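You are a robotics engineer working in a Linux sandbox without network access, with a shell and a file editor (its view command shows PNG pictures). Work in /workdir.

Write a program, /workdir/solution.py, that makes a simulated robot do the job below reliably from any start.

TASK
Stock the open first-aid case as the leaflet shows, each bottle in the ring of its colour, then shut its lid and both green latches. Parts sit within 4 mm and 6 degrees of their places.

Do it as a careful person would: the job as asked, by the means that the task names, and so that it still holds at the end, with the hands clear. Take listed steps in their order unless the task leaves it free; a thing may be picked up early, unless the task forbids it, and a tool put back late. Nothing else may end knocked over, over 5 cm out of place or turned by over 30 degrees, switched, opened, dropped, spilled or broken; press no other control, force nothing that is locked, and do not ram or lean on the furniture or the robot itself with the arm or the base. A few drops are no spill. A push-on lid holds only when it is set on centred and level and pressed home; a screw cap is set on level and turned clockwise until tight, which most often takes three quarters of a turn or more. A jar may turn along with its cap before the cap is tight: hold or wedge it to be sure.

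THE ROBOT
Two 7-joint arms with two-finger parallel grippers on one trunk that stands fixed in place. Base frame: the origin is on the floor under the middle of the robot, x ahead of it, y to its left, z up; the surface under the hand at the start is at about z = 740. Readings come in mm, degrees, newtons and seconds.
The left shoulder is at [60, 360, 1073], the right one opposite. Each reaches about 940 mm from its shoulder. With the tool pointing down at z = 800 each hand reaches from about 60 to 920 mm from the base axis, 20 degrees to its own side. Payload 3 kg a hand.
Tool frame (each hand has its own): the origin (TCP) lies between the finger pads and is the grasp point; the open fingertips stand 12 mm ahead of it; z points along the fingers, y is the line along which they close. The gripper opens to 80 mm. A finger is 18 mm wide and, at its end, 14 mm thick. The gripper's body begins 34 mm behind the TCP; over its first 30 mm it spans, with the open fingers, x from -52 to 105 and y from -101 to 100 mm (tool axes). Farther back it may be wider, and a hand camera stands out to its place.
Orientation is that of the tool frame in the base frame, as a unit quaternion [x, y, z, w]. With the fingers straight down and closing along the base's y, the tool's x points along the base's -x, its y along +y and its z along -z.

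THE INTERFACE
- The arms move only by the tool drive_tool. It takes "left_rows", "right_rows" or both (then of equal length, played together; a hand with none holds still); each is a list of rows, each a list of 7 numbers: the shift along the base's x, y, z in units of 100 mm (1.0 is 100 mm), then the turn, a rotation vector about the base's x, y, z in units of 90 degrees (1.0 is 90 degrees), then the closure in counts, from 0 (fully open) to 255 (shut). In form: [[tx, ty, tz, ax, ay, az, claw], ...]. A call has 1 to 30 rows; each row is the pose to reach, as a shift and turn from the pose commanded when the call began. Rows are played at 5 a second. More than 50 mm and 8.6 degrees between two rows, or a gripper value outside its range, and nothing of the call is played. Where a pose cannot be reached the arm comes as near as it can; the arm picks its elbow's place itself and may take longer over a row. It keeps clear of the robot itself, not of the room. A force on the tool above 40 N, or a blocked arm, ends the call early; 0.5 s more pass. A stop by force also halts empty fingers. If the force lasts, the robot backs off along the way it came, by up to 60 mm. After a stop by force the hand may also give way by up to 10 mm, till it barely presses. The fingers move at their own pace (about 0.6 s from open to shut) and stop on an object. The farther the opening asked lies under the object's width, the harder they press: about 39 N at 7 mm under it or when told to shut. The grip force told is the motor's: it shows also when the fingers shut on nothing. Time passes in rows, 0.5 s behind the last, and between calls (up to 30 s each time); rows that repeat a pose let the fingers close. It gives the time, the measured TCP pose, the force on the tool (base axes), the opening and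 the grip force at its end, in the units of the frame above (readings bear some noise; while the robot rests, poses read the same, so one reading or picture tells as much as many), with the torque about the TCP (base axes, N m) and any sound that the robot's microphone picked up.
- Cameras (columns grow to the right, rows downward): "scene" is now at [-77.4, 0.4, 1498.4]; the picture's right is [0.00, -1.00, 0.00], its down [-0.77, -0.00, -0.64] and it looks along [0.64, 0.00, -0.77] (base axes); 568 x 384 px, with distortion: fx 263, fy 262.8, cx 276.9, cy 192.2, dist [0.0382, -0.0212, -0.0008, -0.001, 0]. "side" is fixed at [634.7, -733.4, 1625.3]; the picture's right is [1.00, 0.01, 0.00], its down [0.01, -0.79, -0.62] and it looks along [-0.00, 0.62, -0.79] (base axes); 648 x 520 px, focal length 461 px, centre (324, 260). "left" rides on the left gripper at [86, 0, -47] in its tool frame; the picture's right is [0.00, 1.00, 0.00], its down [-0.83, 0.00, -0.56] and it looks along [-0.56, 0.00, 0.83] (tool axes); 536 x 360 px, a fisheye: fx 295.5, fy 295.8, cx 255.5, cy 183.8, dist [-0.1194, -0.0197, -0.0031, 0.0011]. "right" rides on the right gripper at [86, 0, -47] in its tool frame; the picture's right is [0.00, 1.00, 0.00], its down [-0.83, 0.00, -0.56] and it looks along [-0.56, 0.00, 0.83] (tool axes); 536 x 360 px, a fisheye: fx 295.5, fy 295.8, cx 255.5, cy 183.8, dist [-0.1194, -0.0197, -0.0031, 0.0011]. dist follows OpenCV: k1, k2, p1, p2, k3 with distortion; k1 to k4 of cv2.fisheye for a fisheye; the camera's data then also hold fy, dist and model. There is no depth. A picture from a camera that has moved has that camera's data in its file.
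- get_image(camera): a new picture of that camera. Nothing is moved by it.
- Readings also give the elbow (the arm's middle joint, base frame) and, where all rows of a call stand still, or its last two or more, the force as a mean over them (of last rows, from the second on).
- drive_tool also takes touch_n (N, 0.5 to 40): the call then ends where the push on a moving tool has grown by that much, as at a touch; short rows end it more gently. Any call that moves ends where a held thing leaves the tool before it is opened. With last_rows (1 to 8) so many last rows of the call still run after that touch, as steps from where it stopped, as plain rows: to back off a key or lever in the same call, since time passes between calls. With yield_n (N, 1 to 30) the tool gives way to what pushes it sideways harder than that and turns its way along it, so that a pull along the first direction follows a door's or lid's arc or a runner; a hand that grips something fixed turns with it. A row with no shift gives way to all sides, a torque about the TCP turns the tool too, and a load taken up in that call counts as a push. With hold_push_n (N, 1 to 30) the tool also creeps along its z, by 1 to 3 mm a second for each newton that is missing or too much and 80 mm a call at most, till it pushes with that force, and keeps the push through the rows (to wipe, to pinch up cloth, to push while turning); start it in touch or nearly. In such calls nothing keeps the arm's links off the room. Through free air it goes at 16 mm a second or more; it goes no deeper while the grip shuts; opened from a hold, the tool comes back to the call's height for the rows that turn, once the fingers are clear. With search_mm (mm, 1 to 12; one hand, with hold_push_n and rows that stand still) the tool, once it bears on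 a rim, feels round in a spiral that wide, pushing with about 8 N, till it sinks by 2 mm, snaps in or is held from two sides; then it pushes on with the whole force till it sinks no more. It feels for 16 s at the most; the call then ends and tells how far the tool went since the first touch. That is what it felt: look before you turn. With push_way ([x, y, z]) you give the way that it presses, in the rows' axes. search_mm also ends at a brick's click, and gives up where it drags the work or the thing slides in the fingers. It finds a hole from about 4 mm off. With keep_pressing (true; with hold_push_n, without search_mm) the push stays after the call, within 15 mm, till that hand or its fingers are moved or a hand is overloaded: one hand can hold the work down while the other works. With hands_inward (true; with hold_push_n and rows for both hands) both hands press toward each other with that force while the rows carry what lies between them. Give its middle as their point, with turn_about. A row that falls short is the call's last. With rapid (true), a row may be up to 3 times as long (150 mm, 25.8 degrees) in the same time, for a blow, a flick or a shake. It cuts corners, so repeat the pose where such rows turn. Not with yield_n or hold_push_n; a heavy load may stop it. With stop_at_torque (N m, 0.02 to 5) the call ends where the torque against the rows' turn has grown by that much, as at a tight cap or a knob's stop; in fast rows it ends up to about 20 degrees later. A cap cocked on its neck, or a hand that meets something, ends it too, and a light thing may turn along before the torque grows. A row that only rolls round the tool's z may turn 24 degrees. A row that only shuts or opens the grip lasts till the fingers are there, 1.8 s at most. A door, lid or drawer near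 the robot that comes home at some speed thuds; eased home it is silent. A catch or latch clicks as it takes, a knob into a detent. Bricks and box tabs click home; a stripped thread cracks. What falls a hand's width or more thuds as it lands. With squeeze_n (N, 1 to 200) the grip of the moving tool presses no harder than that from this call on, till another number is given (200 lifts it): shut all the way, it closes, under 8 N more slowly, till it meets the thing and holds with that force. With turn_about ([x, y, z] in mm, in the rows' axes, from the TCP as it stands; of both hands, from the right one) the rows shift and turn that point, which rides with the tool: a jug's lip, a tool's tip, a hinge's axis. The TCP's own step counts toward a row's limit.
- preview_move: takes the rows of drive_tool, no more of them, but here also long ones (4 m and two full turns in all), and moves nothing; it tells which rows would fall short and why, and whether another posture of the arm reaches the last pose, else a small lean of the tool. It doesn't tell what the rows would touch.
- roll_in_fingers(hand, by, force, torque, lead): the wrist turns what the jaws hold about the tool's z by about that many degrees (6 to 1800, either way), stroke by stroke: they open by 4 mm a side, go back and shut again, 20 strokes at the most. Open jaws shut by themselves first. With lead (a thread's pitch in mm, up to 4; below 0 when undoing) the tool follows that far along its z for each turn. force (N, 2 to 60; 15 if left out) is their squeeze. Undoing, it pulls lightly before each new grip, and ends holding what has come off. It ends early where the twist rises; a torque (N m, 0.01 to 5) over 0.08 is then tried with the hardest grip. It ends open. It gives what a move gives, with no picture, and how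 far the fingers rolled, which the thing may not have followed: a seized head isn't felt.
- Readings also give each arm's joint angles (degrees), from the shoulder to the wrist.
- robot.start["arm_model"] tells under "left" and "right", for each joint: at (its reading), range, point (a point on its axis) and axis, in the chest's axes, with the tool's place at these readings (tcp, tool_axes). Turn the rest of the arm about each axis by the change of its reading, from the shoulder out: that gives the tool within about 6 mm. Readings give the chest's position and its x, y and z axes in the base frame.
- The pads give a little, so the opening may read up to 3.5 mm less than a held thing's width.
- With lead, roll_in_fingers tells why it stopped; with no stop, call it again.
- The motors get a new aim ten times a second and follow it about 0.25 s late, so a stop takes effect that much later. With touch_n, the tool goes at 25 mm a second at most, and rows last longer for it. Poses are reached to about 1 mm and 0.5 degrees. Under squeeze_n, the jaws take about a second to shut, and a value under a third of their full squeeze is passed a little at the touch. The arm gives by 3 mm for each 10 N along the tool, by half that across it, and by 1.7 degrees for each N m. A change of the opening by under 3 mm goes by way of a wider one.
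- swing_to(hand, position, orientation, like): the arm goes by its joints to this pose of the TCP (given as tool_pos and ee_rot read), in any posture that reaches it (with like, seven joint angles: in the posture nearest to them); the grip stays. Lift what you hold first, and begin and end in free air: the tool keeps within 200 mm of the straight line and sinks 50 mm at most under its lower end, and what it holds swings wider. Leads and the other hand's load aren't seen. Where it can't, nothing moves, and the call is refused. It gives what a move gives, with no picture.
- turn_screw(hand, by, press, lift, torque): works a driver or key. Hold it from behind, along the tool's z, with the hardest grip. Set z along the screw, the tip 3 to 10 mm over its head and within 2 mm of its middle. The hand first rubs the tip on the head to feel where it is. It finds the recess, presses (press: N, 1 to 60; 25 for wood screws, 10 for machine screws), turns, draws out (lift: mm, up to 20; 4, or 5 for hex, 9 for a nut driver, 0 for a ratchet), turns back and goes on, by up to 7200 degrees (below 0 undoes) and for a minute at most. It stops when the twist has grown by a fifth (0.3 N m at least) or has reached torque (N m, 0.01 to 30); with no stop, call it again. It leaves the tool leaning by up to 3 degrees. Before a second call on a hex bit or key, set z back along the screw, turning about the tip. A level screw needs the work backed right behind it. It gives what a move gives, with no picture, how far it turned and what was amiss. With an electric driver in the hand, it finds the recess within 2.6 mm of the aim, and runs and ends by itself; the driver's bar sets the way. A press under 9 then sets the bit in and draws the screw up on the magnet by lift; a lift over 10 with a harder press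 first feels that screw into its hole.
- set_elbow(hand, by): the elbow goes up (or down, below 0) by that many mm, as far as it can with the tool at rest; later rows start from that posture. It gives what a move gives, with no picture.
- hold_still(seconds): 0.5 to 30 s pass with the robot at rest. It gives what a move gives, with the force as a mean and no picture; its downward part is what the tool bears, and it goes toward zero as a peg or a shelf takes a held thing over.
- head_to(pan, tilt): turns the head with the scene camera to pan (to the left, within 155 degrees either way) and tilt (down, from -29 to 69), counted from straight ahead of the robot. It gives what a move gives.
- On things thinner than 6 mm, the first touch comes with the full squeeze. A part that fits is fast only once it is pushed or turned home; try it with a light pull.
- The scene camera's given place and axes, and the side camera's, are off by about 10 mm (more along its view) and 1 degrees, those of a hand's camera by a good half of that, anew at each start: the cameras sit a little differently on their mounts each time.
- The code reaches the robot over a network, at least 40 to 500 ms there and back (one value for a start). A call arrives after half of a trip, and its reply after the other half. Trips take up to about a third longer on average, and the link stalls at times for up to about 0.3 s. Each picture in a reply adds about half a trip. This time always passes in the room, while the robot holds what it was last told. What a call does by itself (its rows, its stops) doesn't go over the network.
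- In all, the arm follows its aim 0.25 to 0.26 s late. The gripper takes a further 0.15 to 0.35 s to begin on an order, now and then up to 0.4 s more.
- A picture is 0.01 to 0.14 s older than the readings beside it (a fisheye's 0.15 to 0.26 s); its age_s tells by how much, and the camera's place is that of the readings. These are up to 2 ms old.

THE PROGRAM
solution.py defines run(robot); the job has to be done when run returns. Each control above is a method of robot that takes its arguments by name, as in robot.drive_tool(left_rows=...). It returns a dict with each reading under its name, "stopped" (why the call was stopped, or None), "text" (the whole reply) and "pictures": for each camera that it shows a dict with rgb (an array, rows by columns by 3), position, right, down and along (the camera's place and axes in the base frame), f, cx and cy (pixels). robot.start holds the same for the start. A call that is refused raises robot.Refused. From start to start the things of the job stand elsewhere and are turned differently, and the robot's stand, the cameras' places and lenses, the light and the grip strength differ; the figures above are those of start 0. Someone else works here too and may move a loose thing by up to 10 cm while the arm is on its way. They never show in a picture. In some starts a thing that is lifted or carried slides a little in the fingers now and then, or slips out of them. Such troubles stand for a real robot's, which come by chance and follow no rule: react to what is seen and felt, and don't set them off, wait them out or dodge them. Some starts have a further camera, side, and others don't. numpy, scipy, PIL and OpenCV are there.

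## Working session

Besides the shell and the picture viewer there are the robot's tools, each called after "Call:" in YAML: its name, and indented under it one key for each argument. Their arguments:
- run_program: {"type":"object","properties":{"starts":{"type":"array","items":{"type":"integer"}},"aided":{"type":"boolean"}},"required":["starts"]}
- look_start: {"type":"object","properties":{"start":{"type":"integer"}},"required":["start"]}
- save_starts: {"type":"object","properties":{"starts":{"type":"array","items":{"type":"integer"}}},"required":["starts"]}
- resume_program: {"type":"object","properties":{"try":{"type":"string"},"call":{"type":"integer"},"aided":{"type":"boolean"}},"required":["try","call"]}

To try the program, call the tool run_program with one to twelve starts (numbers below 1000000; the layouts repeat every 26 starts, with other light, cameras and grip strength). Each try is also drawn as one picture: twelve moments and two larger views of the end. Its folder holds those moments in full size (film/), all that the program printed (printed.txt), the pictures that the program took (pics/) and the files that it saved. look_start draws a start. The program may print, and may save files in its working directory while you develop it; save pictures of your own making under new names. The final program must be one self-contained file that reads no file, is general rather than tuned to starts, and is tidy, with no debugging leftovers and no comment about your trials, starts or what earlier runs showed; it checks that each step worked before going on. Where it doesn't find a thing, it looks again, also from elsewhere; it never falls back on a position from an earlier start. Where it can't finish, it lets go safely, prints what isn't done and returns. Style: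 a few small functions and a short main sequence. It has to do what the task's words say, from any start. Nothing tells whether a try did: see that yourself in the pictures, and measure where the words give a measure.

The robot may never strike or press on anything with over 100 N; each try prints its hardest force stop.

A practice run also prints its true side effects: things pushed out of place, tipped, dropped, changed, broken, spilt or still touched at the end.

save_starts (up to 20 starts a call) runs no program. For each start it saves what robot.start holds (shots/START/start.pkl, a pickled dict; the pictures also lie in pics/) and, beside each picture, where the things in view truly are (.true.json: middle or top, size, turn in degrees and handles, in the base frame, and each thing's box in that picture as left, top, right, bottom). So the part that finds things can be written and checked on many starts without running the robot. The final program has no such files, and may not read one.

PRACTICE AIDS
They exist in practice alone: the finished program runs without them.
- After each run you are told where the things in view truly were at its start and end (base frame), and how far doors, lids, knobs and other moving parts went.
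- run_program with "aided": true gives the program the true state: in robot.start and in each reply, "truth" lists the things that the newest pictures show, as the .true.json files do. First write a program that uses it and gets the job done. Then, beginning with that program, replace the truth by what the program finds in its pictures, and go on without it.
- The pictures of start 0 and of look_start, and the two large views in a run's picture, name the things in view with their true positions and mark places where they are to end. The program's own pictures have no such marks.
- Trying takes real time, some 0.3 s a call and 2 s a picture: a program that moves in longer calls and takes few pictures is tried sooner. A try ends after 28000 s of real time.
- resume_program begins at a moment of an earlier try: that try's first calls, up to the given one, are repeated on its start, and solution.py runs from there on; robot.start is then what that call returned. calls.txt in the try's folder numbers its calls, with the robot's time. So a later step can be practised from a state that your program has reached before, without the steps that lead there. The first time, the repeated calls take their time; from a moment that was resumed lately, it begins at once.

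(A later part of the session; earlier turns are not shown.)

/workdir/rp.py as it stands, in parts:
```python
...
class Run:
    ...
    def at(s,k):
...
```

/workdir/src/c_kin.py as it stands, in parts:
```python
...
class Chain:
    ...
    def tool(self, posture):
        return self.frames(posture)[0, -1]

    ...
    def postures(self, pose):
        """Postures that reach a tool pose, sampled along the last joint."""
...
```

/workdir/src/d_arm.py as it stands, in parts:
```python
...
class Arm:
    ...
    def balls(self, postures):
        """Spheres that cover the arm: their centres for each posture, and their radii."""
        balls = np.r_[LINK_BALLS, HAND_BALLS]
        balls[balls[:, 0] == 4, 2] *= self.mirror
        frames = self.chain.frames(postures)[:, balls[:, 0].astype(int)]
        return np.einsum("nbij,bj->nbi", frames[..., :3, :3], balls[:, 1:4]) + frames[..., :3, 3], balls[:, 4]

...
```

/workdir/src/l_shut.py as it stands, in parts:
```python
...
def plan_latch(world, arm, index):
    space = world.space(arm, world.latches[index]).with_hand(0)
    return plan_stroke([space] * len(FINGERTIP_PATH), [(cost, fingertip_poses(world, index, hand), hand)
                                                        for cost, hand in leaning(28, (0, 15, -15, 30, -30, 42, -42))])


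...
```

View /workdir/v1.png

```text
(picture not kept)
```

```bash
cd /workdir && cat src/g_plan.py src/c_kin.py
```

```text
# ---------------------------------------------------------------- planning moves

def tightness(room):
    return 12 / (np.maximum(room, 0) + 1)


def best_postures(space, pose):
    """The cost and posture of the easiest few clear ways to hold the tool at a pose."""
    postures = space.arm.chain.postures(pose)
    costs = space.arm.awkwardness(postures) + abs(postures - space.arm.posture).max(1) / 200
    easiest = np.argsort(costs)[:40]
    if not len(easiest):
        return []
    rooms = space.link_room(postures[easiest])
    costs = costs[easiest] + tightness(rooms / 2)
    return [(costs[index], postures[easiest[index]]) for index in np.argsort(costs) if rooms[index] > 0][:5:2]


def lifts(space, posture):
    """Clear paths up from a posture, to several heights, with their lengths."""
    chain = space.arm.chain
    pose = chain.tool(posture)
    inward = unit((chain.shoulder - pose[:3, 3]) * [1, 1, 0])
    enough = min(space.room(posture[None], -99) - 1, 2)
    found = [(0, posture[None])]
    for height in (50, 110, 180, 260, 350):
        for back in (0, 50, 120) * bool(pose[2, 3] + height < TABLE + 560):
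            path = chain.follow(posture, shift(*(UP * height + inward * back)) @ pose)
            if path is not None and space.room(path[::-2], enough) >= enough:
                found.append((height + back, path))
                break
    return found


def crossings(ups, downs):
    """Ways to try from any of some paths up to any of some paths down, each with the room it should have:
    straight across at first, then by a detour."""
    ways = [(up, down) for (_, up), (_, down) in sorted(product(ups, downs), key=lambda way: way[0][0] + way[1][0])]
    for enough, (up, down) in product((AMPLE, 12, 5), ways):
        yield enough, up, [up[-1], down[-1]], down
    chance = np.random.default_rng(0)
    for enough in np.linspace(15, 1, 200):
        up, down = ways[chance.integers(len(ways))]
        detour = up[-1] + (down[-1] - up[-1]) * chance.uniform(0, 1, 7) + chance.normal(0, 10, 7)
        yield enough, up, [up[-1], detour, down[-1]], down


def travel(space, posture):
    """Takes the arm to a posture by the lowest clear way: up, across by its joints, and down."""
    def between(start, end, weights):
        return np.linspace(start, end, int(norm((end - start) * weights)) + 2)

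    arm, space = space.arm, space.as_it_stands()
    for enough, up, stops, down in crossings(lifts(space, arm.posture), lifts(space, posture)):
        legs = list(zip(stops, stops[1:]))
        path = np.vstack([between(*leg, np.array([6, 5, 5, 5, 3, 3, 1.5]) / 10) for leg in legs])
        if arm.chain.slack(stops[1]) > 1 and space.room(path, enough) >= enough:
            arm.move(*[arm.chain.tool(top) for top in up[1:][-1:]])
            for stop in np.vstack([between(*leg, np.array([2, 2, 2, 2, 2, 2, 1]) / 170)[1:] for leg in legs]):
                arm.swing(stop)
            arm.move(*[arm.chain.tool(end) for end in down[:-1][:1]])
            return
    raise Trouble("there is no clear way for the arm")


def go_to(space, poses):
    """Takes the tool to the first of some poses that it can get to."""
    space = space.as_it_stands()
    for pose in poses:
        if pose is space.arm.pose:
            return None
        for _, posture in best_postures(space, pose)[:1]:
            if space.room(posture[None], 15) >= 15:
                return travel(space, posture)
    raise Trouble("the arm cannot get there")


class Approach:
    """A way into a tool pose: the shifts from the pose to pass and the postures on the way, outermost first."""

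    def __init__(self, cost, shifts=(), postures=(), twin=None):
        self.cost, self.shifts, self.postures, self.twin = cost, shifts, postures, twin

    def __bool__(self):
        return len(self.shifts) > 0


def way_out(space, loaded, pose, posture, shifts):
    """The room and the postures on a way out of a pose. The load counts after the first leg."""
    room, postures = AMPLE, [posture]
    for step in [shifts[0] * 0.8 + shifts[-1] * 0.2] + [shifts[-1] + UP * height for height in range(0, 280, 45)]:
        room = min(room, loaded.hand_room(shift(*step) @ pose)) if room > 0 else room
    for index, step in enumerate(shifts):
        path = space.arm.chain.follow(postures[-1], shift(*step) @ pose) if room > 0 else None
        if path is None:
            return -1, None
        room = min(room, (loaded if index else space).room(path[1:]))
        postures += list(path[1:])
    return room, np.array(postures)


def best_approach(space, loaded, options, exits, bound):
    """The cheapest approach to any of some options, each a cost, a tool pose and the twin it is for."""
    best = Approach(bound)
    starts = [(cost + effort, pose, twin, posture) for cost, pose, twin in options
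              for effort, posture in best_postures(space, pose)]
    for cost, pose, twin, posture in sorted(starts, key=lambda start: start[0])[:18]:
        for detour, shifts in exits(pose):
            if cost + detour + 1.5 < best.cost and next(space.patience, None):
                room, postures = way_out(space, loaded, pose, posture, shifts)
                if room > 0 and cost + detour + tightness(room) < best.cost:
                    best = Approach(cost + detour + tightness(room), shifts[::-1], postures[::-1], twin)
    return best


def within_reach(arm, pose):
    return pose[2, 2] < -0.4 and abs(pose[2, 1]) < 0.135 and len(arm.chain.postures(pose)) > 0


RELEASE, HOPELESS = 3.6, 70.0


def pick_opening(width):
    return min(width + 16, 80)


def plan_pick(space, item, grip, bound):
    """The approach to a grip on an item. It is first lifted out of what it stands in."""
    def exits(pose):
        aside = [turn(z=yaw)[:3, 0] * far + UP * 22 for far in (70, 130) for yaw in range(0, 360, 45)]
        ways = [(0, UP * 47), (1, pose[:3, 2] * -70), *[(3, step) for step in aside if item.base is None]]
        return [(cost, [first, first + step]) for cost, step in ways]

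    first = UP * (28 if item.base is None else max(TABLE + 100 - item.skin[:, 2].min(), 28))
    empty = space.with_hand(pick_opening(item.width))
    loaded = space.with_hand(item.width, moved(inv(grip), item.shape.skin[::3]))
    takes = [(cost, item.pose @ twin @ grip, twin) for cost, twin in item.takes]
    rooms = [(empty.hand_room(take[1]), *take) for take in takes if within_reach(space.arm, take[1])]
    options = [(cost + tightness(room), pose, twin) for room, cost, pose, twin in rooms if room > 0.5]
    return best_approach(empty, loaded, options, exits, bound)


def release_height(space, item, pose):
    """How far above a tool pose the fingers first have room to let go, and that room; None if too high."""
    empty = space.with_hand(item.width + RELEASE)
    if empty.hand_room(shift(z=item.drop) @ pose) > 0.4:
        for height in range(0, item.drop + 1, 2):
            room = empty.hand_room(shift(z=height) @ pose)
            if room > 0.4:
                return height, room
    return None


def plan_place(space, item, grip, frame, berths, bound=HOPELESS):
    """The approach for letting an item go over any of some berths in a frame."""
    def exits(pose):
        return [(0, [UP * max(TABLE + 125 - moved(pose, loaded.load)[:, 2].min(), 60)])]

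    loaded = space.with_hand(item.width, moved(inv(grip), item.shape.skin[::3]))
    options = []
    for berth in berths:
        pose = frame @ berth @ grip
        release = within_reach(space.arm, pose) and release_height(space, item, pose)
        if release:
            options.append((release[0] / 4 + tightness(release[1]) / 3, shift(z=release[0]) @ pose, berth))
    return best_approach(space.with_hand(item.width + RELEASE), loaded, options, exits, bound)


def plan_fetch(space, item, direct, bound=HOPELESS):
    """The best grip on an item and the approach to it, or None. A direct grip also suits the item's seat."""
    best = None
    for cost, grip in item.grips:
        if cost + 7 > bound:
            break
        skin = moved(inv(grip), item.shape.skin)
        if space.with_hand(pick_opening(item.width)).clears(skin):
            pick = plan_pick(space, item, grip, bound - cost - 3)
            if pick and direct:
                place = plan_place(space, item, grip, item.host.pose, item.berths, bound - cost - pick.cost)
                cost, pick = cost + place.cost, place and pick
            if pick:
                pick.cost += cost
                best, bound = (grip, pick), pick.cost - 1
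    return best


def plan_stroke(spaces, options):
    """The cheapest way to pass a row of tool poses, each in its own space, from 75 mm over the first on.
    Each option is a cost, the poses and the twin it is for."""
    best, arm = Approach(HOPELESS), spaces[0].arm
    for cost, poses, twin in options:
        if cost + 4 < best.cost and all(space.hand_room(pose) > 1 for space, pose in zip(spaces, poses)):
            for _, posture in best_postures(spaces[0], shift(z=75) @ poses[0]):
                postures, room = [posture], AMPLE
                for space, pose in zip(spaces, poses):
                    path = arm.chain.follow(postures[-1], pose) if room > 1 else None
                    room = -1 if path is None else min(room, space.room(path[-1:]))
                    postures += [] if path is None else [path[-1]]
                total = cost + arm.awkwardness(np.array(postures)).max() + tightness(room)
                if room > 1 and total < best.cost:
                    best = Approach(total, [UP * 75, UP * 20], postures, twin)
    return best


# ---------------------------------------------------------------- the arms' geometry

LINKS = [(0, 0, 0), (0, 0, -90), (0, 316, 90), (82.5, 0, 90), (-82.5, 384, -90), (0, 0, 90), (88, 0, 90)]
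LINK_POSES = [turn(x=twist) @ shift(length, 0, offset) for length, offset, twist in LINKS]
FLANGE_TO_TOOL = shift(z=207) @ turn(z=180)


def joint_pose(index, radians):
    """The poses of a link in the frame of the one before, for an array of joint angles."""
    spin = np.tile(np.eye(4), (len(radians), 1, 1))
    spin[:, 0, 0] = spin[:, 1, 1] = np.cos(radians)
    spin[:, 1, 0], spin[:, 0, 1] = np.sin(radians), -np.sin(radians)
    return LINK_POSES[index] @ spin


class Chain:
    """Forward and inverse kinematics of one arm. A posture is seven angles as the robot reads them."""

    def __init__(self, start, side):
        model = start["arm_model"][side]
        mirror = 1 if side == "right" else -1
        self.signs = np.array([mirror, 1, mirror, -1, mirror, -1, mirror])
        self.zeros = np.array([0, 0, 0, 0, 0, 180, 0])
        self.shoulder = np.add(start["chest position"], model["point"][0]).round()
        self.low, self.high = np.array(model["range"]).T

    def frames(self, postures):
        """The poses of the seven links and the tool, for each posture."""
        radians = np.radians(np.atleast_2d(postures) * self.signs + self.zeros)
        poses = [shift(*self.shoulder)]
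        for index in range(7):
            poses.append(poses[-1] @ joint_pose(index, radians[:, index]))
        return np.stack(poses[1:] + [poses[-1] @ FLANGE_TO_TOOL], axis=1)

    def tool(self, posture):
        return self.frames(posture)[0, -1]

    def slack(self, postures):
        """How far the joint nearest to its end is from it."""
        return np.minimum(postures - self.low, self.high - postures).min(axis=-1)

    def postures(self, pose):
        """Postures that reach a tool pose, sampled along the last joint."""
        roll = np.radians(np.tile(np.arange(self.low[6], self.high[6], 4.0), 2) * self.signs[6])
        wrist = pose @ inv(FLANGE_TO_TOOL) @ inv(joint_pose(6, roll))
        back = (inv(wrist) @ np.r_[self.shoulder, 1])[:, :3]
        upper, fore = np.hypot(316, 82.5), np.hypot(384, 82.5)
        with np.errstate(invalid="ignore"):
            bend = np.arccos(((back ** 2).sum(1) - upper ** 2 - fore ** 2) / (2 * upper * fore))
            elbow = -bend - np.arctan2(82.5, 316) - np.arctan2(82.5, 384)
            across = 82.5 - 82.5 * np.cos(elbow) - 316 * np.sin(elbow)
            along = 82.5 * np.sin(elbow) - 316 * np.cos(elbow) - 384
            twist = np.arcsin(back[:, 2] / across)
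        twist[len(twist) // 2:] = np.pi - twist[len(twist) // 2:]
        nod = np.arctan2(along, across * np.cos(twist)) - np.arctan2(back[:, 1], back[:, 0])
        lower = joint_pose(3, elbow) @ joint_pose(4, twist) @ joint_pose(5, nod)
        top = wrist[:, :3, :3] @ lower[:, :3, :3].transpose(0, 2, 1)
        first = np.c_[np.arctan2(top[:, 1, 2], top[:, 0, 2]), np.arccos(np.clip(top[:, 2, 2], -1, 1)),
                      np.arctan2(top[:, 2, 1], -top[:, 2, 0]), elbow, twist, nod, roll]
        second = first * [1, -1, 1, 1, 1, 1, 1] + [np.pi, 0, np.pi, 0, 0, 0, 0]
        found = (np.degrees(np.r_[first, second]) - self.zeros) * self.signs
        found = (found[np.isfinite(found).all(1)] - self.low) % 360 + self.low
        return found[self.slack(found) > 3]

    def follow(self, posture, goal):
        """The postures that the arm passes when the tool is driven straight to a pose, or None."""
        start = self.tool(posture)
        whole = step_to(start, goal)
        count = int(max(norm(whole[:3]) / 12, norm(whole[3:]) / 4)) + 1
        path = [np.array(posture, float)]
        for share in np.arange(1, count + 1) / count:
            posture, aim = path[-1], nudged(start, whole * share)
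            for _ in range(8):
                frames = self.frames(posture)[0]
                miss = step_to(frames[-1], aim)
                if norm(miss) < 0.3:
                    break
                axes = frames[:7, :3, 2] * self.signs[:, None]
                levers = np.cross(axes, frames[-1, :3, 3] - frames[:7, :3, 3]) / 1000
                change = np.linalg.pinv(np.c_[levers, axes].T) @ np.r_[np.degrees(miss[:3] / 1000), miss[3:]]
                posture = posture + change / max(1, abs(change).max() / 8)
            if norm(miss) > 0.5 or self.slack(posture) < 1.5:
                return None
            path.append(posture)
```

```bash
cd /workdir && cat > t6.py <<'E'
from rp import *
import dev;dev.log=lambda *a:None
R=Run('025_start33')
for k in (86,87,88,325,326,327,328,329):
    r=R.rec[k];print(r['line'][:60],r['call'])
    for a in r['arms']: print('   ',a[0],a[1][:3,3])
print(R.w.arms[0].chain.low,R.w.arms[0].chain.high,R.w.arms[0].parked)
R=Run('025_start46')
for k in (188,189,190):
    r=R.rec[k];print(r['line'][:60],r['call'])
    for a in r['arms']: print('   ',a[0],a[1][:3,3])
E
python t6.py; tail -25 runs/025_start33/calls.txt | cut -c1-200; ls runs/025_start33
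```

```text
488s #86 plan iodine bottle right True 6.17 [0.0 0.0 80.0] 285
    [ -5.  -51.5   0.4 138.5   0.3  93.1  -4.7] [ 330.1  380.  1230.3]
    [ 130.5   14.6  -66.9  151.4   19.8    6.3 -164.7] [326.2  42.6 891.7]
500s #87 TROUBLE case a move was stopped: the arm fell short 290
    [ -5.  -51.5   0.4 138.5   0.3  93.1  -4.7] [ 330.1  380.  1230.3]
    [ 156.9    1.7  -56.1  128.4    8.    67.9 -131.2] [-46.2  88.8 985. ]
500s #88 plan iodine bottle right True 6.43 [0.0 0.0 80.0] 290
    [ -5.  -51.5   0.4 138.5   0.3  93.1  -4.7] [ 330.1  380.  1230.3]
    [ 156.9    1.7  -56.1  128.4    8.    67.9 -131.2] [-46.2  88.8 985. ]
1472s #325 lid case 1.43 0.00 [55.5 66.0] 864
    [ -5.3 -51.8   0.6 138.6   0.4  92.9  -5. ] [ 329.7  380.3 1229.9]
    [ 78.7  11.3   2.  107.7  -6.7  84.2  93.9] [ 166.3  148.3 1028.8]
1483s #326 TROUBLE case a move was stopped: the arm fell sho 866
    [ -5.3 -51.7   0.7 138.6   0.4  92.9  -5. ] [ 329.7  380.1 1230. ]
    [ 40.9  62.8  70.1  67.3 -80.  119.4  13.5] [316.  255.8 995.5]
1489s #327 TROUBLE case a move was stopped: the arm fell sho 869
    [ -5.2 -51.7   0.7 138.6   0.4  92.9  -5. ] [ 329.7  380.  1230. ]
    [ 24.3  54.9  80.3  97.4 -69.  122.3  25.1] [ 250.   149.8 1004.4]
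1498s #328 TROUBLE case a move was stopped: the arm fell sho 872
    [ -5.2 -51.8   0.7 138.6   0.4  92.9  -5. ] [ 329.8  380.  1230. ]
    [ 36.6  62.2  74.1  76.  -69.1 128.5  15.8] [262.7 196.2 991.3]
1502s #329 TROUBLE case a move was stopped: the arm fell sho 874
    [ -5.2 -51.8   0.7 138.6   0.4  92.9  -5. ] [ 329.8  380.  1230. ]
    [ 36.7  62.2  74.1  75.9 -69.1 128.5  15.8] [262.3 196.6 991.6]
[-164.  -99. -164.    6. -164.  -33. -209.] [164.  99. 164. 174. 164. 179. 119.] [ -5.49 -51.58   0.74 138.5    0.58  93.08  -5.  ]
1176s #188 plan gauze bandage right True 15.53 [0.0 5.0 -20. 571
    [137.3  40.8 -74.2 148.9  26.6   2.9  45.1] [400.4 -18.6 914.6]
    [  -2.7   -7.9   23.5  132.7   29.1   64.8 -120.9] [ 468.6 -130.3 1033.2]
1192s #189 TROUBLE case a move was stopped: the arm fell sho 574
    [ 30.7  40.3  76.5 134.9 -26.2  62.5  41.3] [-106.   -27.6  882. ]
    [  -2.6   -7.9   23.5  132.7   29.1   64.8 -120.9] [ 468.5 -130.2 1033.2]
1196s #190 plan gauze bandage right True 15.53 [0.0 5.0 -20. 577
    [ 23.7  40.2  86.2 133.8 -23.9  69.   42.4] [-106.4  -27.9  932.5]
    [  -2.6   -7.9   23.5  132.7   29.1   64.8 -120.9] [ 468.6 -130.3 1033.2]
851 1450.8 s get_image
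852 1452.7 s drive_tool
853 1454.0 s drive_tool
854 1457.0 s swing_to
855 1460.0 s swing_to
856 1461.2 s hold_still
857 1461.3 s get_image
858 1465.1 s swing_to
859 1467.5 s swing_to
860 1469.4 s swing_to
861 1471.0 s swing_to
862 1472.3 s drive_tool
863 1479.2 s swing_to
864 1482.7 s drive_tool
865 1487.6 s drive_tool
866 1489.3 s drive_tool
867 1494.0 s drive_tool
868 1497.8 s drive_tool
869 1501.9 s drive_tool
870 1506.6 s drive_tool
871 1511.3 s drive_tool
872 1515.5 s drive_tool
873 1519.6 s drive_tool
874 1523.6 s drive_tool
875 1527.6 s drive_tool
calls.txt
film
film.png
log.txt
pics
printed.txt
rec.pkl
solution.py
```

View /workdir/runs/025_start33/film.png

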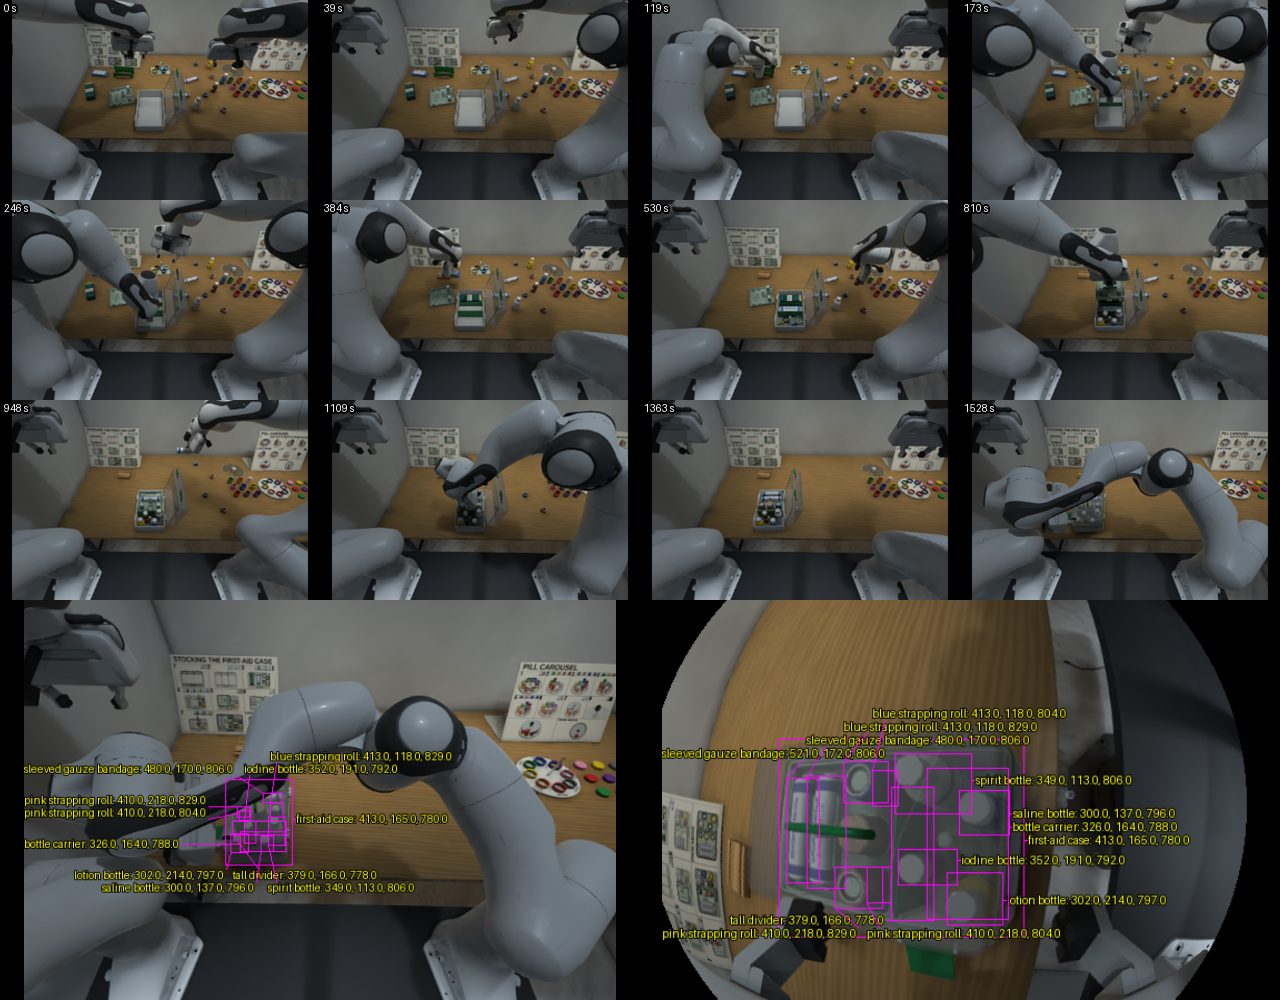

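```bash
cd /workdir && cat > t6.py <<'E'
from rp import *
import dev;dev.log=lambda *a:None
R=Run('025_start33')
def ap(arm,q):
    c,r=arm.balls(q);o,ro=arm.other.balls(arm.other.posture)
    d=norm(c[0][:,None]-o[0],axis=2)-r[:,None]-ro;i=np.unravel_index(d.argmin(),d.shape);return d.min().round(),i,c[0][i[0]],o[0][i[1]]
for k in (326,327,328,329):
    w,_,_=R.at(k);print(ap(w.arms[1],w.arms[1].posture))
w,_,_=R.at(325)
for arm in w.arms:
  for i in (0,1):
    a=plan_latch(w,arm,i);print(arm.side,i,a.cost, a and (a.postures[0],arm.chain.tool(a.postures[0])[:3,3],ap(arm,a.postures[0])))
import glob
ds=[]
for d in sorted(glob.glob('runs/02[2-5]*')):
    R=Run(d[5:])
    for k,r in enumerate(R.rec):
        a=R.w.arms[1];a.other.posture=r['arms'][0][0];ds.append((ap(a,r['arms'][1][0])[0],d[5:],r['line'][:30]))
ds.sort();print(ds[:30:2])
E
python t6.py; grep -h -i "refus" runs/025_*/log.txt runs/025_*/printed.txt runs/025_*/calls.txt | head
```

```text
(np.float64(22.0), (np.int64(12), np.int64(18)), array([ 236.78,  287.48, 1203.93]), array([ 329.73,  317.8 , 1299.84]))
(np.float64(67.0), (np.int64(14), np.int64(0)), array([ 134.89,  284.62, 1173.85]), array([ -30.66,  351.75, 1144.89]))
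(np.float64(42.0), (np.int64(12), np.int64(18)), array([ 218.28,  272.15, 1198.55]), array([ 329.26,  317.3 , 1300.3 ]))
(np.float64(42.0), (np.int64(12), np.int64(18)), array([ 217.76,  272.47, 1198.91]), array([ 329.26,  317.3 , 1300.3 ]))
left 0 3.974172308669005 (array([  2.78,  -9.19,  -0.08, 148.24,  36.48,  45.12,  67.  ]), array([487.33, 289.5 , 960.19]), (np.float64(54.0), (np.int64(2), np.int64(14)), array([  88.33,  303.68, 1398.13]), array([ 155.53,  246.89, 1252.78])))
left 1 8.61249393164183 (array([ -1.68, -21.51,   0.88, 157.91,  26.53,  75.  ,  83.  ]), array([327.37, 285.5 , 965.93]), (np.float64(25.0), (np.int64(6), np.int64(14)), array([ 229.77,  338.86, 1313.97]), array([ 155.53,  246.89, 1252.78])))
right 0 70.0 <dev.Approach object at 0x7f58b4d9e470>
right 1 8.33161828638761 (array([ 75.12,  51.34,   3.77,  58.01, -35.75,  96.97,  -1.  ]), array([327.36, 286.06, 964.91]), (np.float64(41.0), (np.int64(12), np.int64(19)), array([ 228.01,  310.65, 1165.93]), array([ 329.6 ,  380.42, 1270.5 ])))
[(np.float64(1.0), '022_start6', '1207s #271 spot case 0.54 [-5.'), (np.float64(1.0), '022_start6', '1207s #273 insp pink roll 0.60'), (np.float64(11.0), '025_start42', '412s #34 spot case 0.52 [-0.1 '), (np.float64(12.0), '022_start0', '228s #31 spot case 0.66 [-0.1 '), (np.float64(12.0), '022_start0', '228s #33 plan syrup carton lef'), (np.float64(12.0), '025_start37', '278s #38 insp tall divider 0.8'), (np.float64(13.0), '024_start14', '956s #34 spot case 0.50 [-1.1 '), (np.float64(14.0), '022_start8', '246s #31 spot case 0.63 [0.3 0'), (np.float64(14.0), '022_start8', '246s #33 plan syrup carton lef'), (np.float64(14.0), '025_start37', '192s #19 insp low divider 0.85'), (np.float64(16.0), '022_start8', '1173s #267 spot case 0.70 [0.3'), (np.float64(16.0), '022_start8',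 '1173s #269 insp blue roll 0.68'), (np.float64(19.0), '022_start0', '491s #90 spot case 0.62 [-0.0 '), (np.float64(19.0), '022_start0', '491s #92 insp iodine bottle 0.'), (np.float64(21.0), '025_start41', '1005s #196 plan gauze bandage ')]
```

View /workdir/start0/pics/000_side.png

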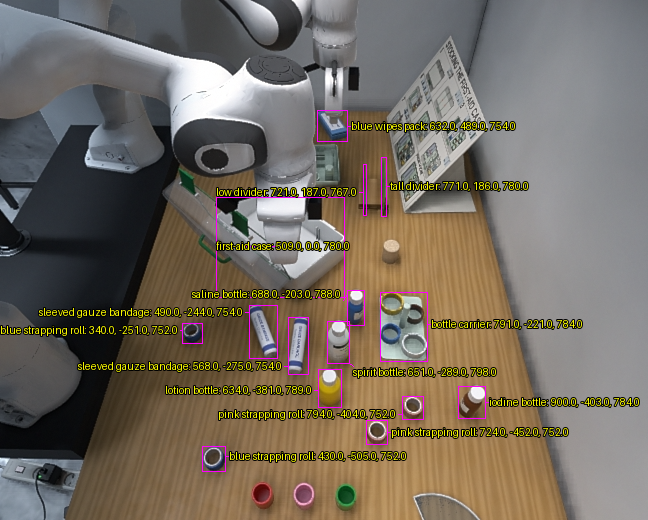

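```bash
cd /workdir && cat src/j_handle.py
```

```text
# ---------------------------------------------------------------- handling one item

IN_HAND = np.array([4, 0.3, 4, 0.4, 4, 0.4])
SLIDES = list(product((0, 6, 12, 18, -6, -12, -18), (0, 8, -8, 16, -16)))
LOOSE = np.array([5, 5, 5, 5, 5, 4.0])


def flat_freedom(part):
    upright = part.round and abs(part.pose[2, 2]) > 0.5
    return FLAT * [1, 1, 1, 1, 1, 0.001 if upright else 1]


def spot(world, part, views, tries=ANEW, enough=0.2):
    """Measures anew a part that rests on something. Tells whether it is still about where it was."""
    guess, others = world.stand_in(part)
    score = track(guess, views, others, flat_freedom(part), tries=tries) * agreement(guess, views, others) ** 0.5
    if score >= enough:
        part.pose, guess.pose = guess.pose, part.pose
    log("spot", part, views, score, step_to(guess.pose, part.pose))
    return score >= enough


def in_sight(world, part, view):
    """Whether a picture should show a good deal of a part."""
    return len(view.edges(part, world.solids(part) + [world.lid])[0]) > min(0.6 * len(part.shape.rims), 60)


def watch_table(world, view, *but):
    """Marks as lost the items on the table that a picture should show and doesn't."""
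    for item in world.items:
        if not item.lost and item.base is None and item not in but and norm(view.eye - item.middle) < 350:
            if in_sight(world, item, view):
                score = agreement(item, [view], world.solids(item) + [world.lid])
                if score < 0.3:
                    log("watch", item, [view], score)
                item.lost = score < 0.05


def watch_hosts(world, item, views, tries=ANEW):
    """Measures anew what an item is to go into."""
    for host in dict.fromkeys([world.case, item.host]):
        if any(in_sight(world, host, view) for view in views):
            if not spot(world, host, views, tries if host is world.case else STILL) and tries is not STILL:
                world.case.lost = True
                raise Trouble(f"the {host.name} is not where it was")


def fit_load(world, arm, views, starts=((0, 0),)):
    """The share of the held item's edges that the pictures show, and its pose, sought from some
    starts: each tells how far it may have sunk and turned in the fingers."""
    item, fits = arm.held, []
    for sunk, turned in starts:
        guess = copy(item)
        guess.pose = shift(z=-sunk) @ arm.pose @ turn(y=turned) @ item.offset
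        share = track(guess, views, world.solids(item), IN_HAND, arm.pose[:3, :3])
        fits.append((share - min(item.gap_to(guess.pose) / 80, 0.08), guess.pose))
    share, pose = max(fits, key=lambda fit: fit[0])
    log("load", item, views, fits[0][0], share, step_to(item.offset, inv(arm.pose) @ pose))
    return share, pose


def holds(arm, item):
    return abs(arm.width + 1 - item.width) < min(4, item.width * 0.6)


def come_to(world, arm, part, grip, approach):
    """Brings the tool to a grip on a part, looking at the part on the way in."""
    travel(world.space(arm), approach.postures[0])
    planned = part.centred
    for step in approach.shifts:
        arm.move(shift(*step) @ part.pose @ grip, pace=5, rest=1, touch_n=5)
        view = arm.look()
        part.lost = not spot(world, part, [view])
        watch_table(world, view, part)
        if part.lost or norm(step_to(planned, part.centred)) > 7:
            raise Trouble(f"the {part.name} is not where it was")
    arm.move(part.pose @ grip, pace=3, rest=2, touch_n=4)


def pick_up(world, arm, item, grip, approach):
    arm.jaws(pick_opening(item.width))
    come_to(world, arm, item, approach.twin @ grip, approach)
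    arm.jaws(0)
    view = arm.look()
    if not holds(arm, item):
        arm.jaws(pick_opening(item.width))
        item.lost = True
        raise Trouble(f"the fingers missed the {item.name}")
    seen = inv(arm.pose) @ item.pose
    meant = min((inv(twin @ grip) for twin in item.twins), key=lambda pose: norm(step_to(pose, seen)))
    item.pose = arm.pose @ nudged(meant, step_to(meant, seen) * [1, 0, 1, 0, 1, 0])
    item.imprint, arm.held = view.imprint(item, world.solids(item)), item
    item.put_on(arm)
    item.seated = False
    log("grip", item, [view], arm.width, step_to(meant, seen), len(item.imprint[0]))
    first, *rest = [shift(*step) @ arm.aim for step in approach.shifts[::-1]]
    arm.move(first, pace=4)
    arm.move(*rest, pace=10)


def entry_height(space, item, goal):
    """How far above a pose an item that is lowered first comes close to anything."""
    near = space.points[space.tree.query_ball_point(moved(goal, item.shape.middle), norm(item.shape.size) / 2 + 70)]
    return next((height for height in range(90, 0, -2)
                 if item.shape.distance(moved(inv(shift(z=height) @ goal), near)).min() < 3.2), 0)


def side_poses(world, arm):
    """The poses from which the other arm's camera would see a held item from its side, best first."""
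    item, helper = arm.held, arm.other
    boxes = np.r_[HAND_BOXES, finger_boxes(arm.width), [CAMERA_BOX]].reshape(-1, 3, 2)
    hand = Shape(*[block("plain", x.mean(), y.mean(), z, np.ptp(x) / 2, np.ptp(y) / 2) for x, y, z in boxes], spacing=40)
    screens, rims = [Part("hand", hand, arm.pose), world.case, *world.latches], moved(item.pose, item.shape.rims[::4, :3])

    def worth(pose):
        eye, along = (pose @ helper.mount)[:3, [3, 2]].T
        clear = ~np.any([part.hides(eye, rims) for part in screens], axis=0) * (1 - world.lid.hides(eye, rims) / 2)
        broadside = abs(unit(eye - item.middle) @ arm.pose[:3, 1])
        return clear.mean() * broadside * (angle(along, item.middle - eye) < 22) * 300 / norm(eye - item.middle)

    toward = np.degrees(np.arctan2(*(item.middle - helper.chain.shoulder)[1::-1]))
    poses = [helper.looking(item.middle, toward + aside, dip, distance)
             for distance, dip, aside in product((280, 340, 400), (45, 32), range(-100, 101, 20))]
    rated = [(worth(helper.pose) * 1.5, helper.pose)] + [(worth(pose), pose) for pose in poses]
    return [pose for value, pose in sorted(rated, key=lambda pair: -pair[0]) if value > 0.06]


def side_views(world, arm):
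    """A picture of what an arm holds, taken by the other arm and lined up on the case; none if there is no way to."""
    helper, known = arm.other, world.case.pose
    try:
        go_to(world.space(helper), side_poses(world, arm))
    except Trouble:
        return []
    view = helper.look()
    if in_sight(world, world.case, view):
        world.case.lost = not spot(world, world.case, [view], enough=0.12)
        log("side", arm.held, [view], step_to(known, world.case.pose))
        if world.case.lost:
            raise Trouble("the case is not where it was")
        if world.case.gap_to(known) < 4:
            view.tool, world.case.pose = known @ inv(world.case.pose) @ view.tool, known
    return [view]


def watch_load(world, arm, tries=STILL):
    """Measures the held item's hosts, and how it sits in the fingers. The other arm looks too if the item
    seems to have slid, is too thin to tell, or hides the case."""
    item, views, hides = arm.held, [arm.look()], arm.held is world.tray
    if not holds(arm, item):
        raise Trouble(f"the {item.name} has slipped out")
    if not hides:
        watch_hosts(world, item, views, tries)
    if item.thin:
        views = []
    else:
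        share, pose = fit_load(world, arm, views)
        if share > 0.5 and item.gap_to(pose) < 1.5:
            item.pose = pose if len(item.imprint[0]) > 600 else item.pose
            if hides and tries is not STILL:
                side_views(world, arm)
            return
    sides = side_views(world, arm)
    share, pose = fit_load(world, arm, views + sides, SLIDES) if views + sides else (0, item.pose)
    if share > 0.3:
        item.pose, item.imprint = pose, None
        item.imprint = views and views[0].imprint(item, world.solids(item))


def way_off(arm, tare):
    """Presses the held item a little on what it has met, and gives a small level step away from that."""
    arm.drive(shift(z=-0.8) @ arm.aim, rest=1)
    force, torque = arm.weigh() - tare
    foot = UP * (arm.held.skin[:, 2].min() - arm.pose[2, 3]) / 1000
    away = force - np.cross(UP, torque - np.cross(foot, force)) / 0.08
    log("met", arm.held, [], (inv(arm.held.host.pose) @ arm.held.pose)[:3, 3], *[row @ arm.held.host.pose[:3, :3] for row in (force, torque * 10, away)])
    return np.r_[unit(away[:2]) * 0.7, 0, 0, 0, np.clip(torque[2] * 4, -0.2, 0.2)] * (norm(force) > 0.5)


def feel_down(arm, goal, entry):
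    """Lowers the tool toward a goal, slowly round the height of entry. Where the held item meets
    something it is eased off that. Gives how far aside the goal was moved for it."""
    tare, aside = arm.weigh(), np.zeros(6)
    for _ in range(5):
        end, height = nudged(goal, aside), (arm.aim - goal)[2, 3]
        if not arm.drive(shift(z=np.clip(entry - 9, 0, max(height - 5, 0))) @ end, pace=0.6, touch_n=1.6):
            arm.drive(end, pace=2, rest=1, touch_n=3)
        height = (arm.pose - goal)[2, 3]
        if height < 3.5 or not holds(arm, arm.held):
            break
        aside += way_off(arm, tare)
        arm.move(shift(z=height + 2) @ end, shift(z=height + 2) @ nudged(goal, aside), pace=1, rest=4)
    return aside


def insert(world, arm, berth):
    """Lowers the held item into its host, till the pictures show it where it can be let go."""
    item, planned, aside = arm.held, arm.held.offset, np.zeros(6)

    def over(height):
        return shift(z=height) @ nudged(item.host.pose @ berth @ inv(item.offset), aside)

    watch_load(world, arm, LIKELY_STILL)
    entry = entry_height(world.space(arm), item, item.host.pose @ berth)
    for _ in range(4):
        release = release_height(world.space(arm), item, item.host.pose @ berth @ inv(item.offset))
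        if not release or norm(step_to(planned, item.offset)[3:]) > 5:
            raise Trouble(f"the grip on the {item.name} no longer suits")
        top, end = max(entry, release[0]), release[0] or -1
        arm.move(over(top + 4), pace=5, rest=2, touch_n=3)
        watch_load(world, arm)
        arm.move(over(top + 3), pace=1, rest=3, touch_n=3)
        aside += feel_down(arm, over(end), entry - end)
        watch_load(world, arm)
        log("down", item, [], entry, end, aside, (arm.pose - over(end))[2, 3], item.gap_to(over(end) @ item.offset))
        if (item.skin - moved(over(release[0]) @ item.offset, item.shape.skin))[:, 2].max() < 5:
            return
        arm.move(shift(z=4) @ arm.aim, pace=2)
    raise Trouble(f"the {item.name} does not go in")


def let_go(world, arm):
    """Opens the fingers as far as there is room, and lifts them clear."""
    item, space = arm.held, world.space(arm)
    item.put_on(None)
    arm.held = None
    arm.jaws(item.width + next((more for more in (14, 8) if space.with_hand(item.width + more).hand_room(arm.pose) > 1.5), RELEASE))
    arm.move(shift(z=30) @ arm.aim, pace=4)


def inspect(world, item, views):
    """Measures an item that should rest in its host: level on its seat, or else higher or tilted.
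    It is lost if it is not about there."""
    others, seat, fits = world.solids(item), item.pose, []
    for height, freedom, bonus in [(0, flat_freedom(item), 0.15), *[(height, LOOSE, 0) for height in range(0, 25, 6)]]:
        item.pose = shift(z=height) @ seat
        fits.append((track(item, views, others, freedom) + bonus, item.pose))
        if fits[0][0] > 0.7:
            break
    share, item.pose = max(fits, key=lambda fit: fit[0])
    item.lost = share < 0.4 or agreement(item, views, others) < 0.1
    item.check_seat()
    log("insp", item, views, fits[0][0] - 0.15, share, step_to(inv(item.host.pose) @ seat, item.offset), item.miss(), agreement(item, views, others))


def put_in(world, arm, approach):
    """Takes the held item to its seat, and looks at how it sits there."""
    item = arm.held
    travel(world.space(arm), approach.postures[0])
    insert(world, arm, approach.twin)
    let_go(world, arm)
    item.base, item.offset = item.host, approach.twin
    views = [arm.look()]
    arm.move(shift(z=45) @ arm.aim, pace=12)
    views.append(arm.look())
    watch_hosts(world, item, views)
    inspect(world, item, views)
    if item.seated:
        item.offset = approach.twin


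def spare_spots(world, arm, item, taken):
    """Free spots on the table well within an arm's reach, the roomiest and nearest first."""
    spots = table_grid([(280, -480), (800, 480)], cell=25).reshape(-1, 3)
    radius = norm(item.shape.size) / 2
    things = np.vstack([world.space(arm, item).points[::3], *taken])
    rooms = cKDTree(things[:, :2]).query(spots[:, :2])[0] - radius
    reaches = norm((spots - arm.chain.shoulder)[:, :2], axis=1)
    costs = norm(spots - item.middle, axis=1) / 8 - np.minimum(rooms, 60)
    fit = (rooms > 5) & (reaches > 330) & (reaches < 700) & world.on_table(spots, radius + 40)
    return spots[fit][np.argsort(costs[fit])]


def set_aside(world, arm, taken=()):
    """Sets the held item down on a free spot of the table, off some points that are taken."""
    item, space = arm.held, world.space(arm)
    for place in spare_spots(world, arm, item, taken)[:12]:
        frame, grip = shift(*place), inv(item.offset)
        rolls = sorted(item.twins, key=lambda twin: abs((item.lies[0] @ twin @ grip)[2, 1]) + (item.lies[0] @ twin @ grip)[2, 2])
        approach = plan_place(space, item, grip, frame, [twin @ item.lies[0] @ rolls[0] for twin in ROUND])
        if approach:
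            travel(space, approach.postures[0])
            watch_load(world, arm)
            pose = frame @ approach.twin @ inv(item.offset)
            if not arm.drive(shift(z=6) @ pose, pace=5, touch_n=4):
                arm.drive(shift(z=-2) @ pose, pace=1.5, touch_n=3)
            let_go(world, arm)
            item.pose = frame @ approach.twin
            return
    raise Trouble(f"there is no free spot for the {item.name}")


def slide_case(world, goal, arm, approach):
    """Pinches the case's front wall and slides it over the table."""
    arm.jaws(WALL_OPENING)
    come_to(world, arm, world.case, approach.twin, approach)
    arm.jaws(0)
    world.case.put_on(arm)
    stopped = arm.drive(*[pose @ approach.twin for pose in slide_path(world.case.pose, goal)], pace=5, rest=2, touch_n=25)
    world.case.put_on(None)
    log("slid", world.case, [], arm.width, stopped)
    arm.jaws(WALL_OPENING)
    arm.move(shift(z=90) @ arm.aim, pace=8)
    world.case.lost = not spot(world, world.case, [arm.look()])


def drag(world, arm, item, step):
    """Presses the shut fingertips on a pack and draws it along by a step. Tells whether there was a way to."""
    def shifted(pose):
        return nudged(item.centred, step) @ inv(item.centred) @ pose

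    space = world.space(arm, item).with_hand(0)
    grips = [shift(z=item.shape.size[2] + 15) @ twin @ downward() for twin in ROUND]
    rooms = [min(space.hand_room(item.pose @ grip), space.hand_room(shifted(item.pose @ grip))) for grip in grips]
    options = [(tightness(room), item.pose @ grip, grip) for room, grip in zip(rooms, grips) if room > 3.5]
    approach = best_approach(space, space, options, lambda _: [(0, [UP * 60])], HOPELESS)
    if approach:
        arm.jaws(0)
        come_to(world, arm, item, approach.twin, approach)
        arm.drive(shift(z=-6) @ arm.aim, pace=0.7, touch_n=3)
        stopped = arm.drive(shifted(shift(z=-2) @ arm.pose), pace=max(norm(step) / 15, 1), rest=2)
        log("drag", item, [], step, stopped)
        item.nudge(step)
        arm.move(shift(z=50) @ arm.aim, pace=8)
        views = [arm.look()]
        if item.base:
            watch_hosts(world, item, views)
        item.lost = not spot(world, item, views)
        item.check_seat()
    return bool(approach)
```

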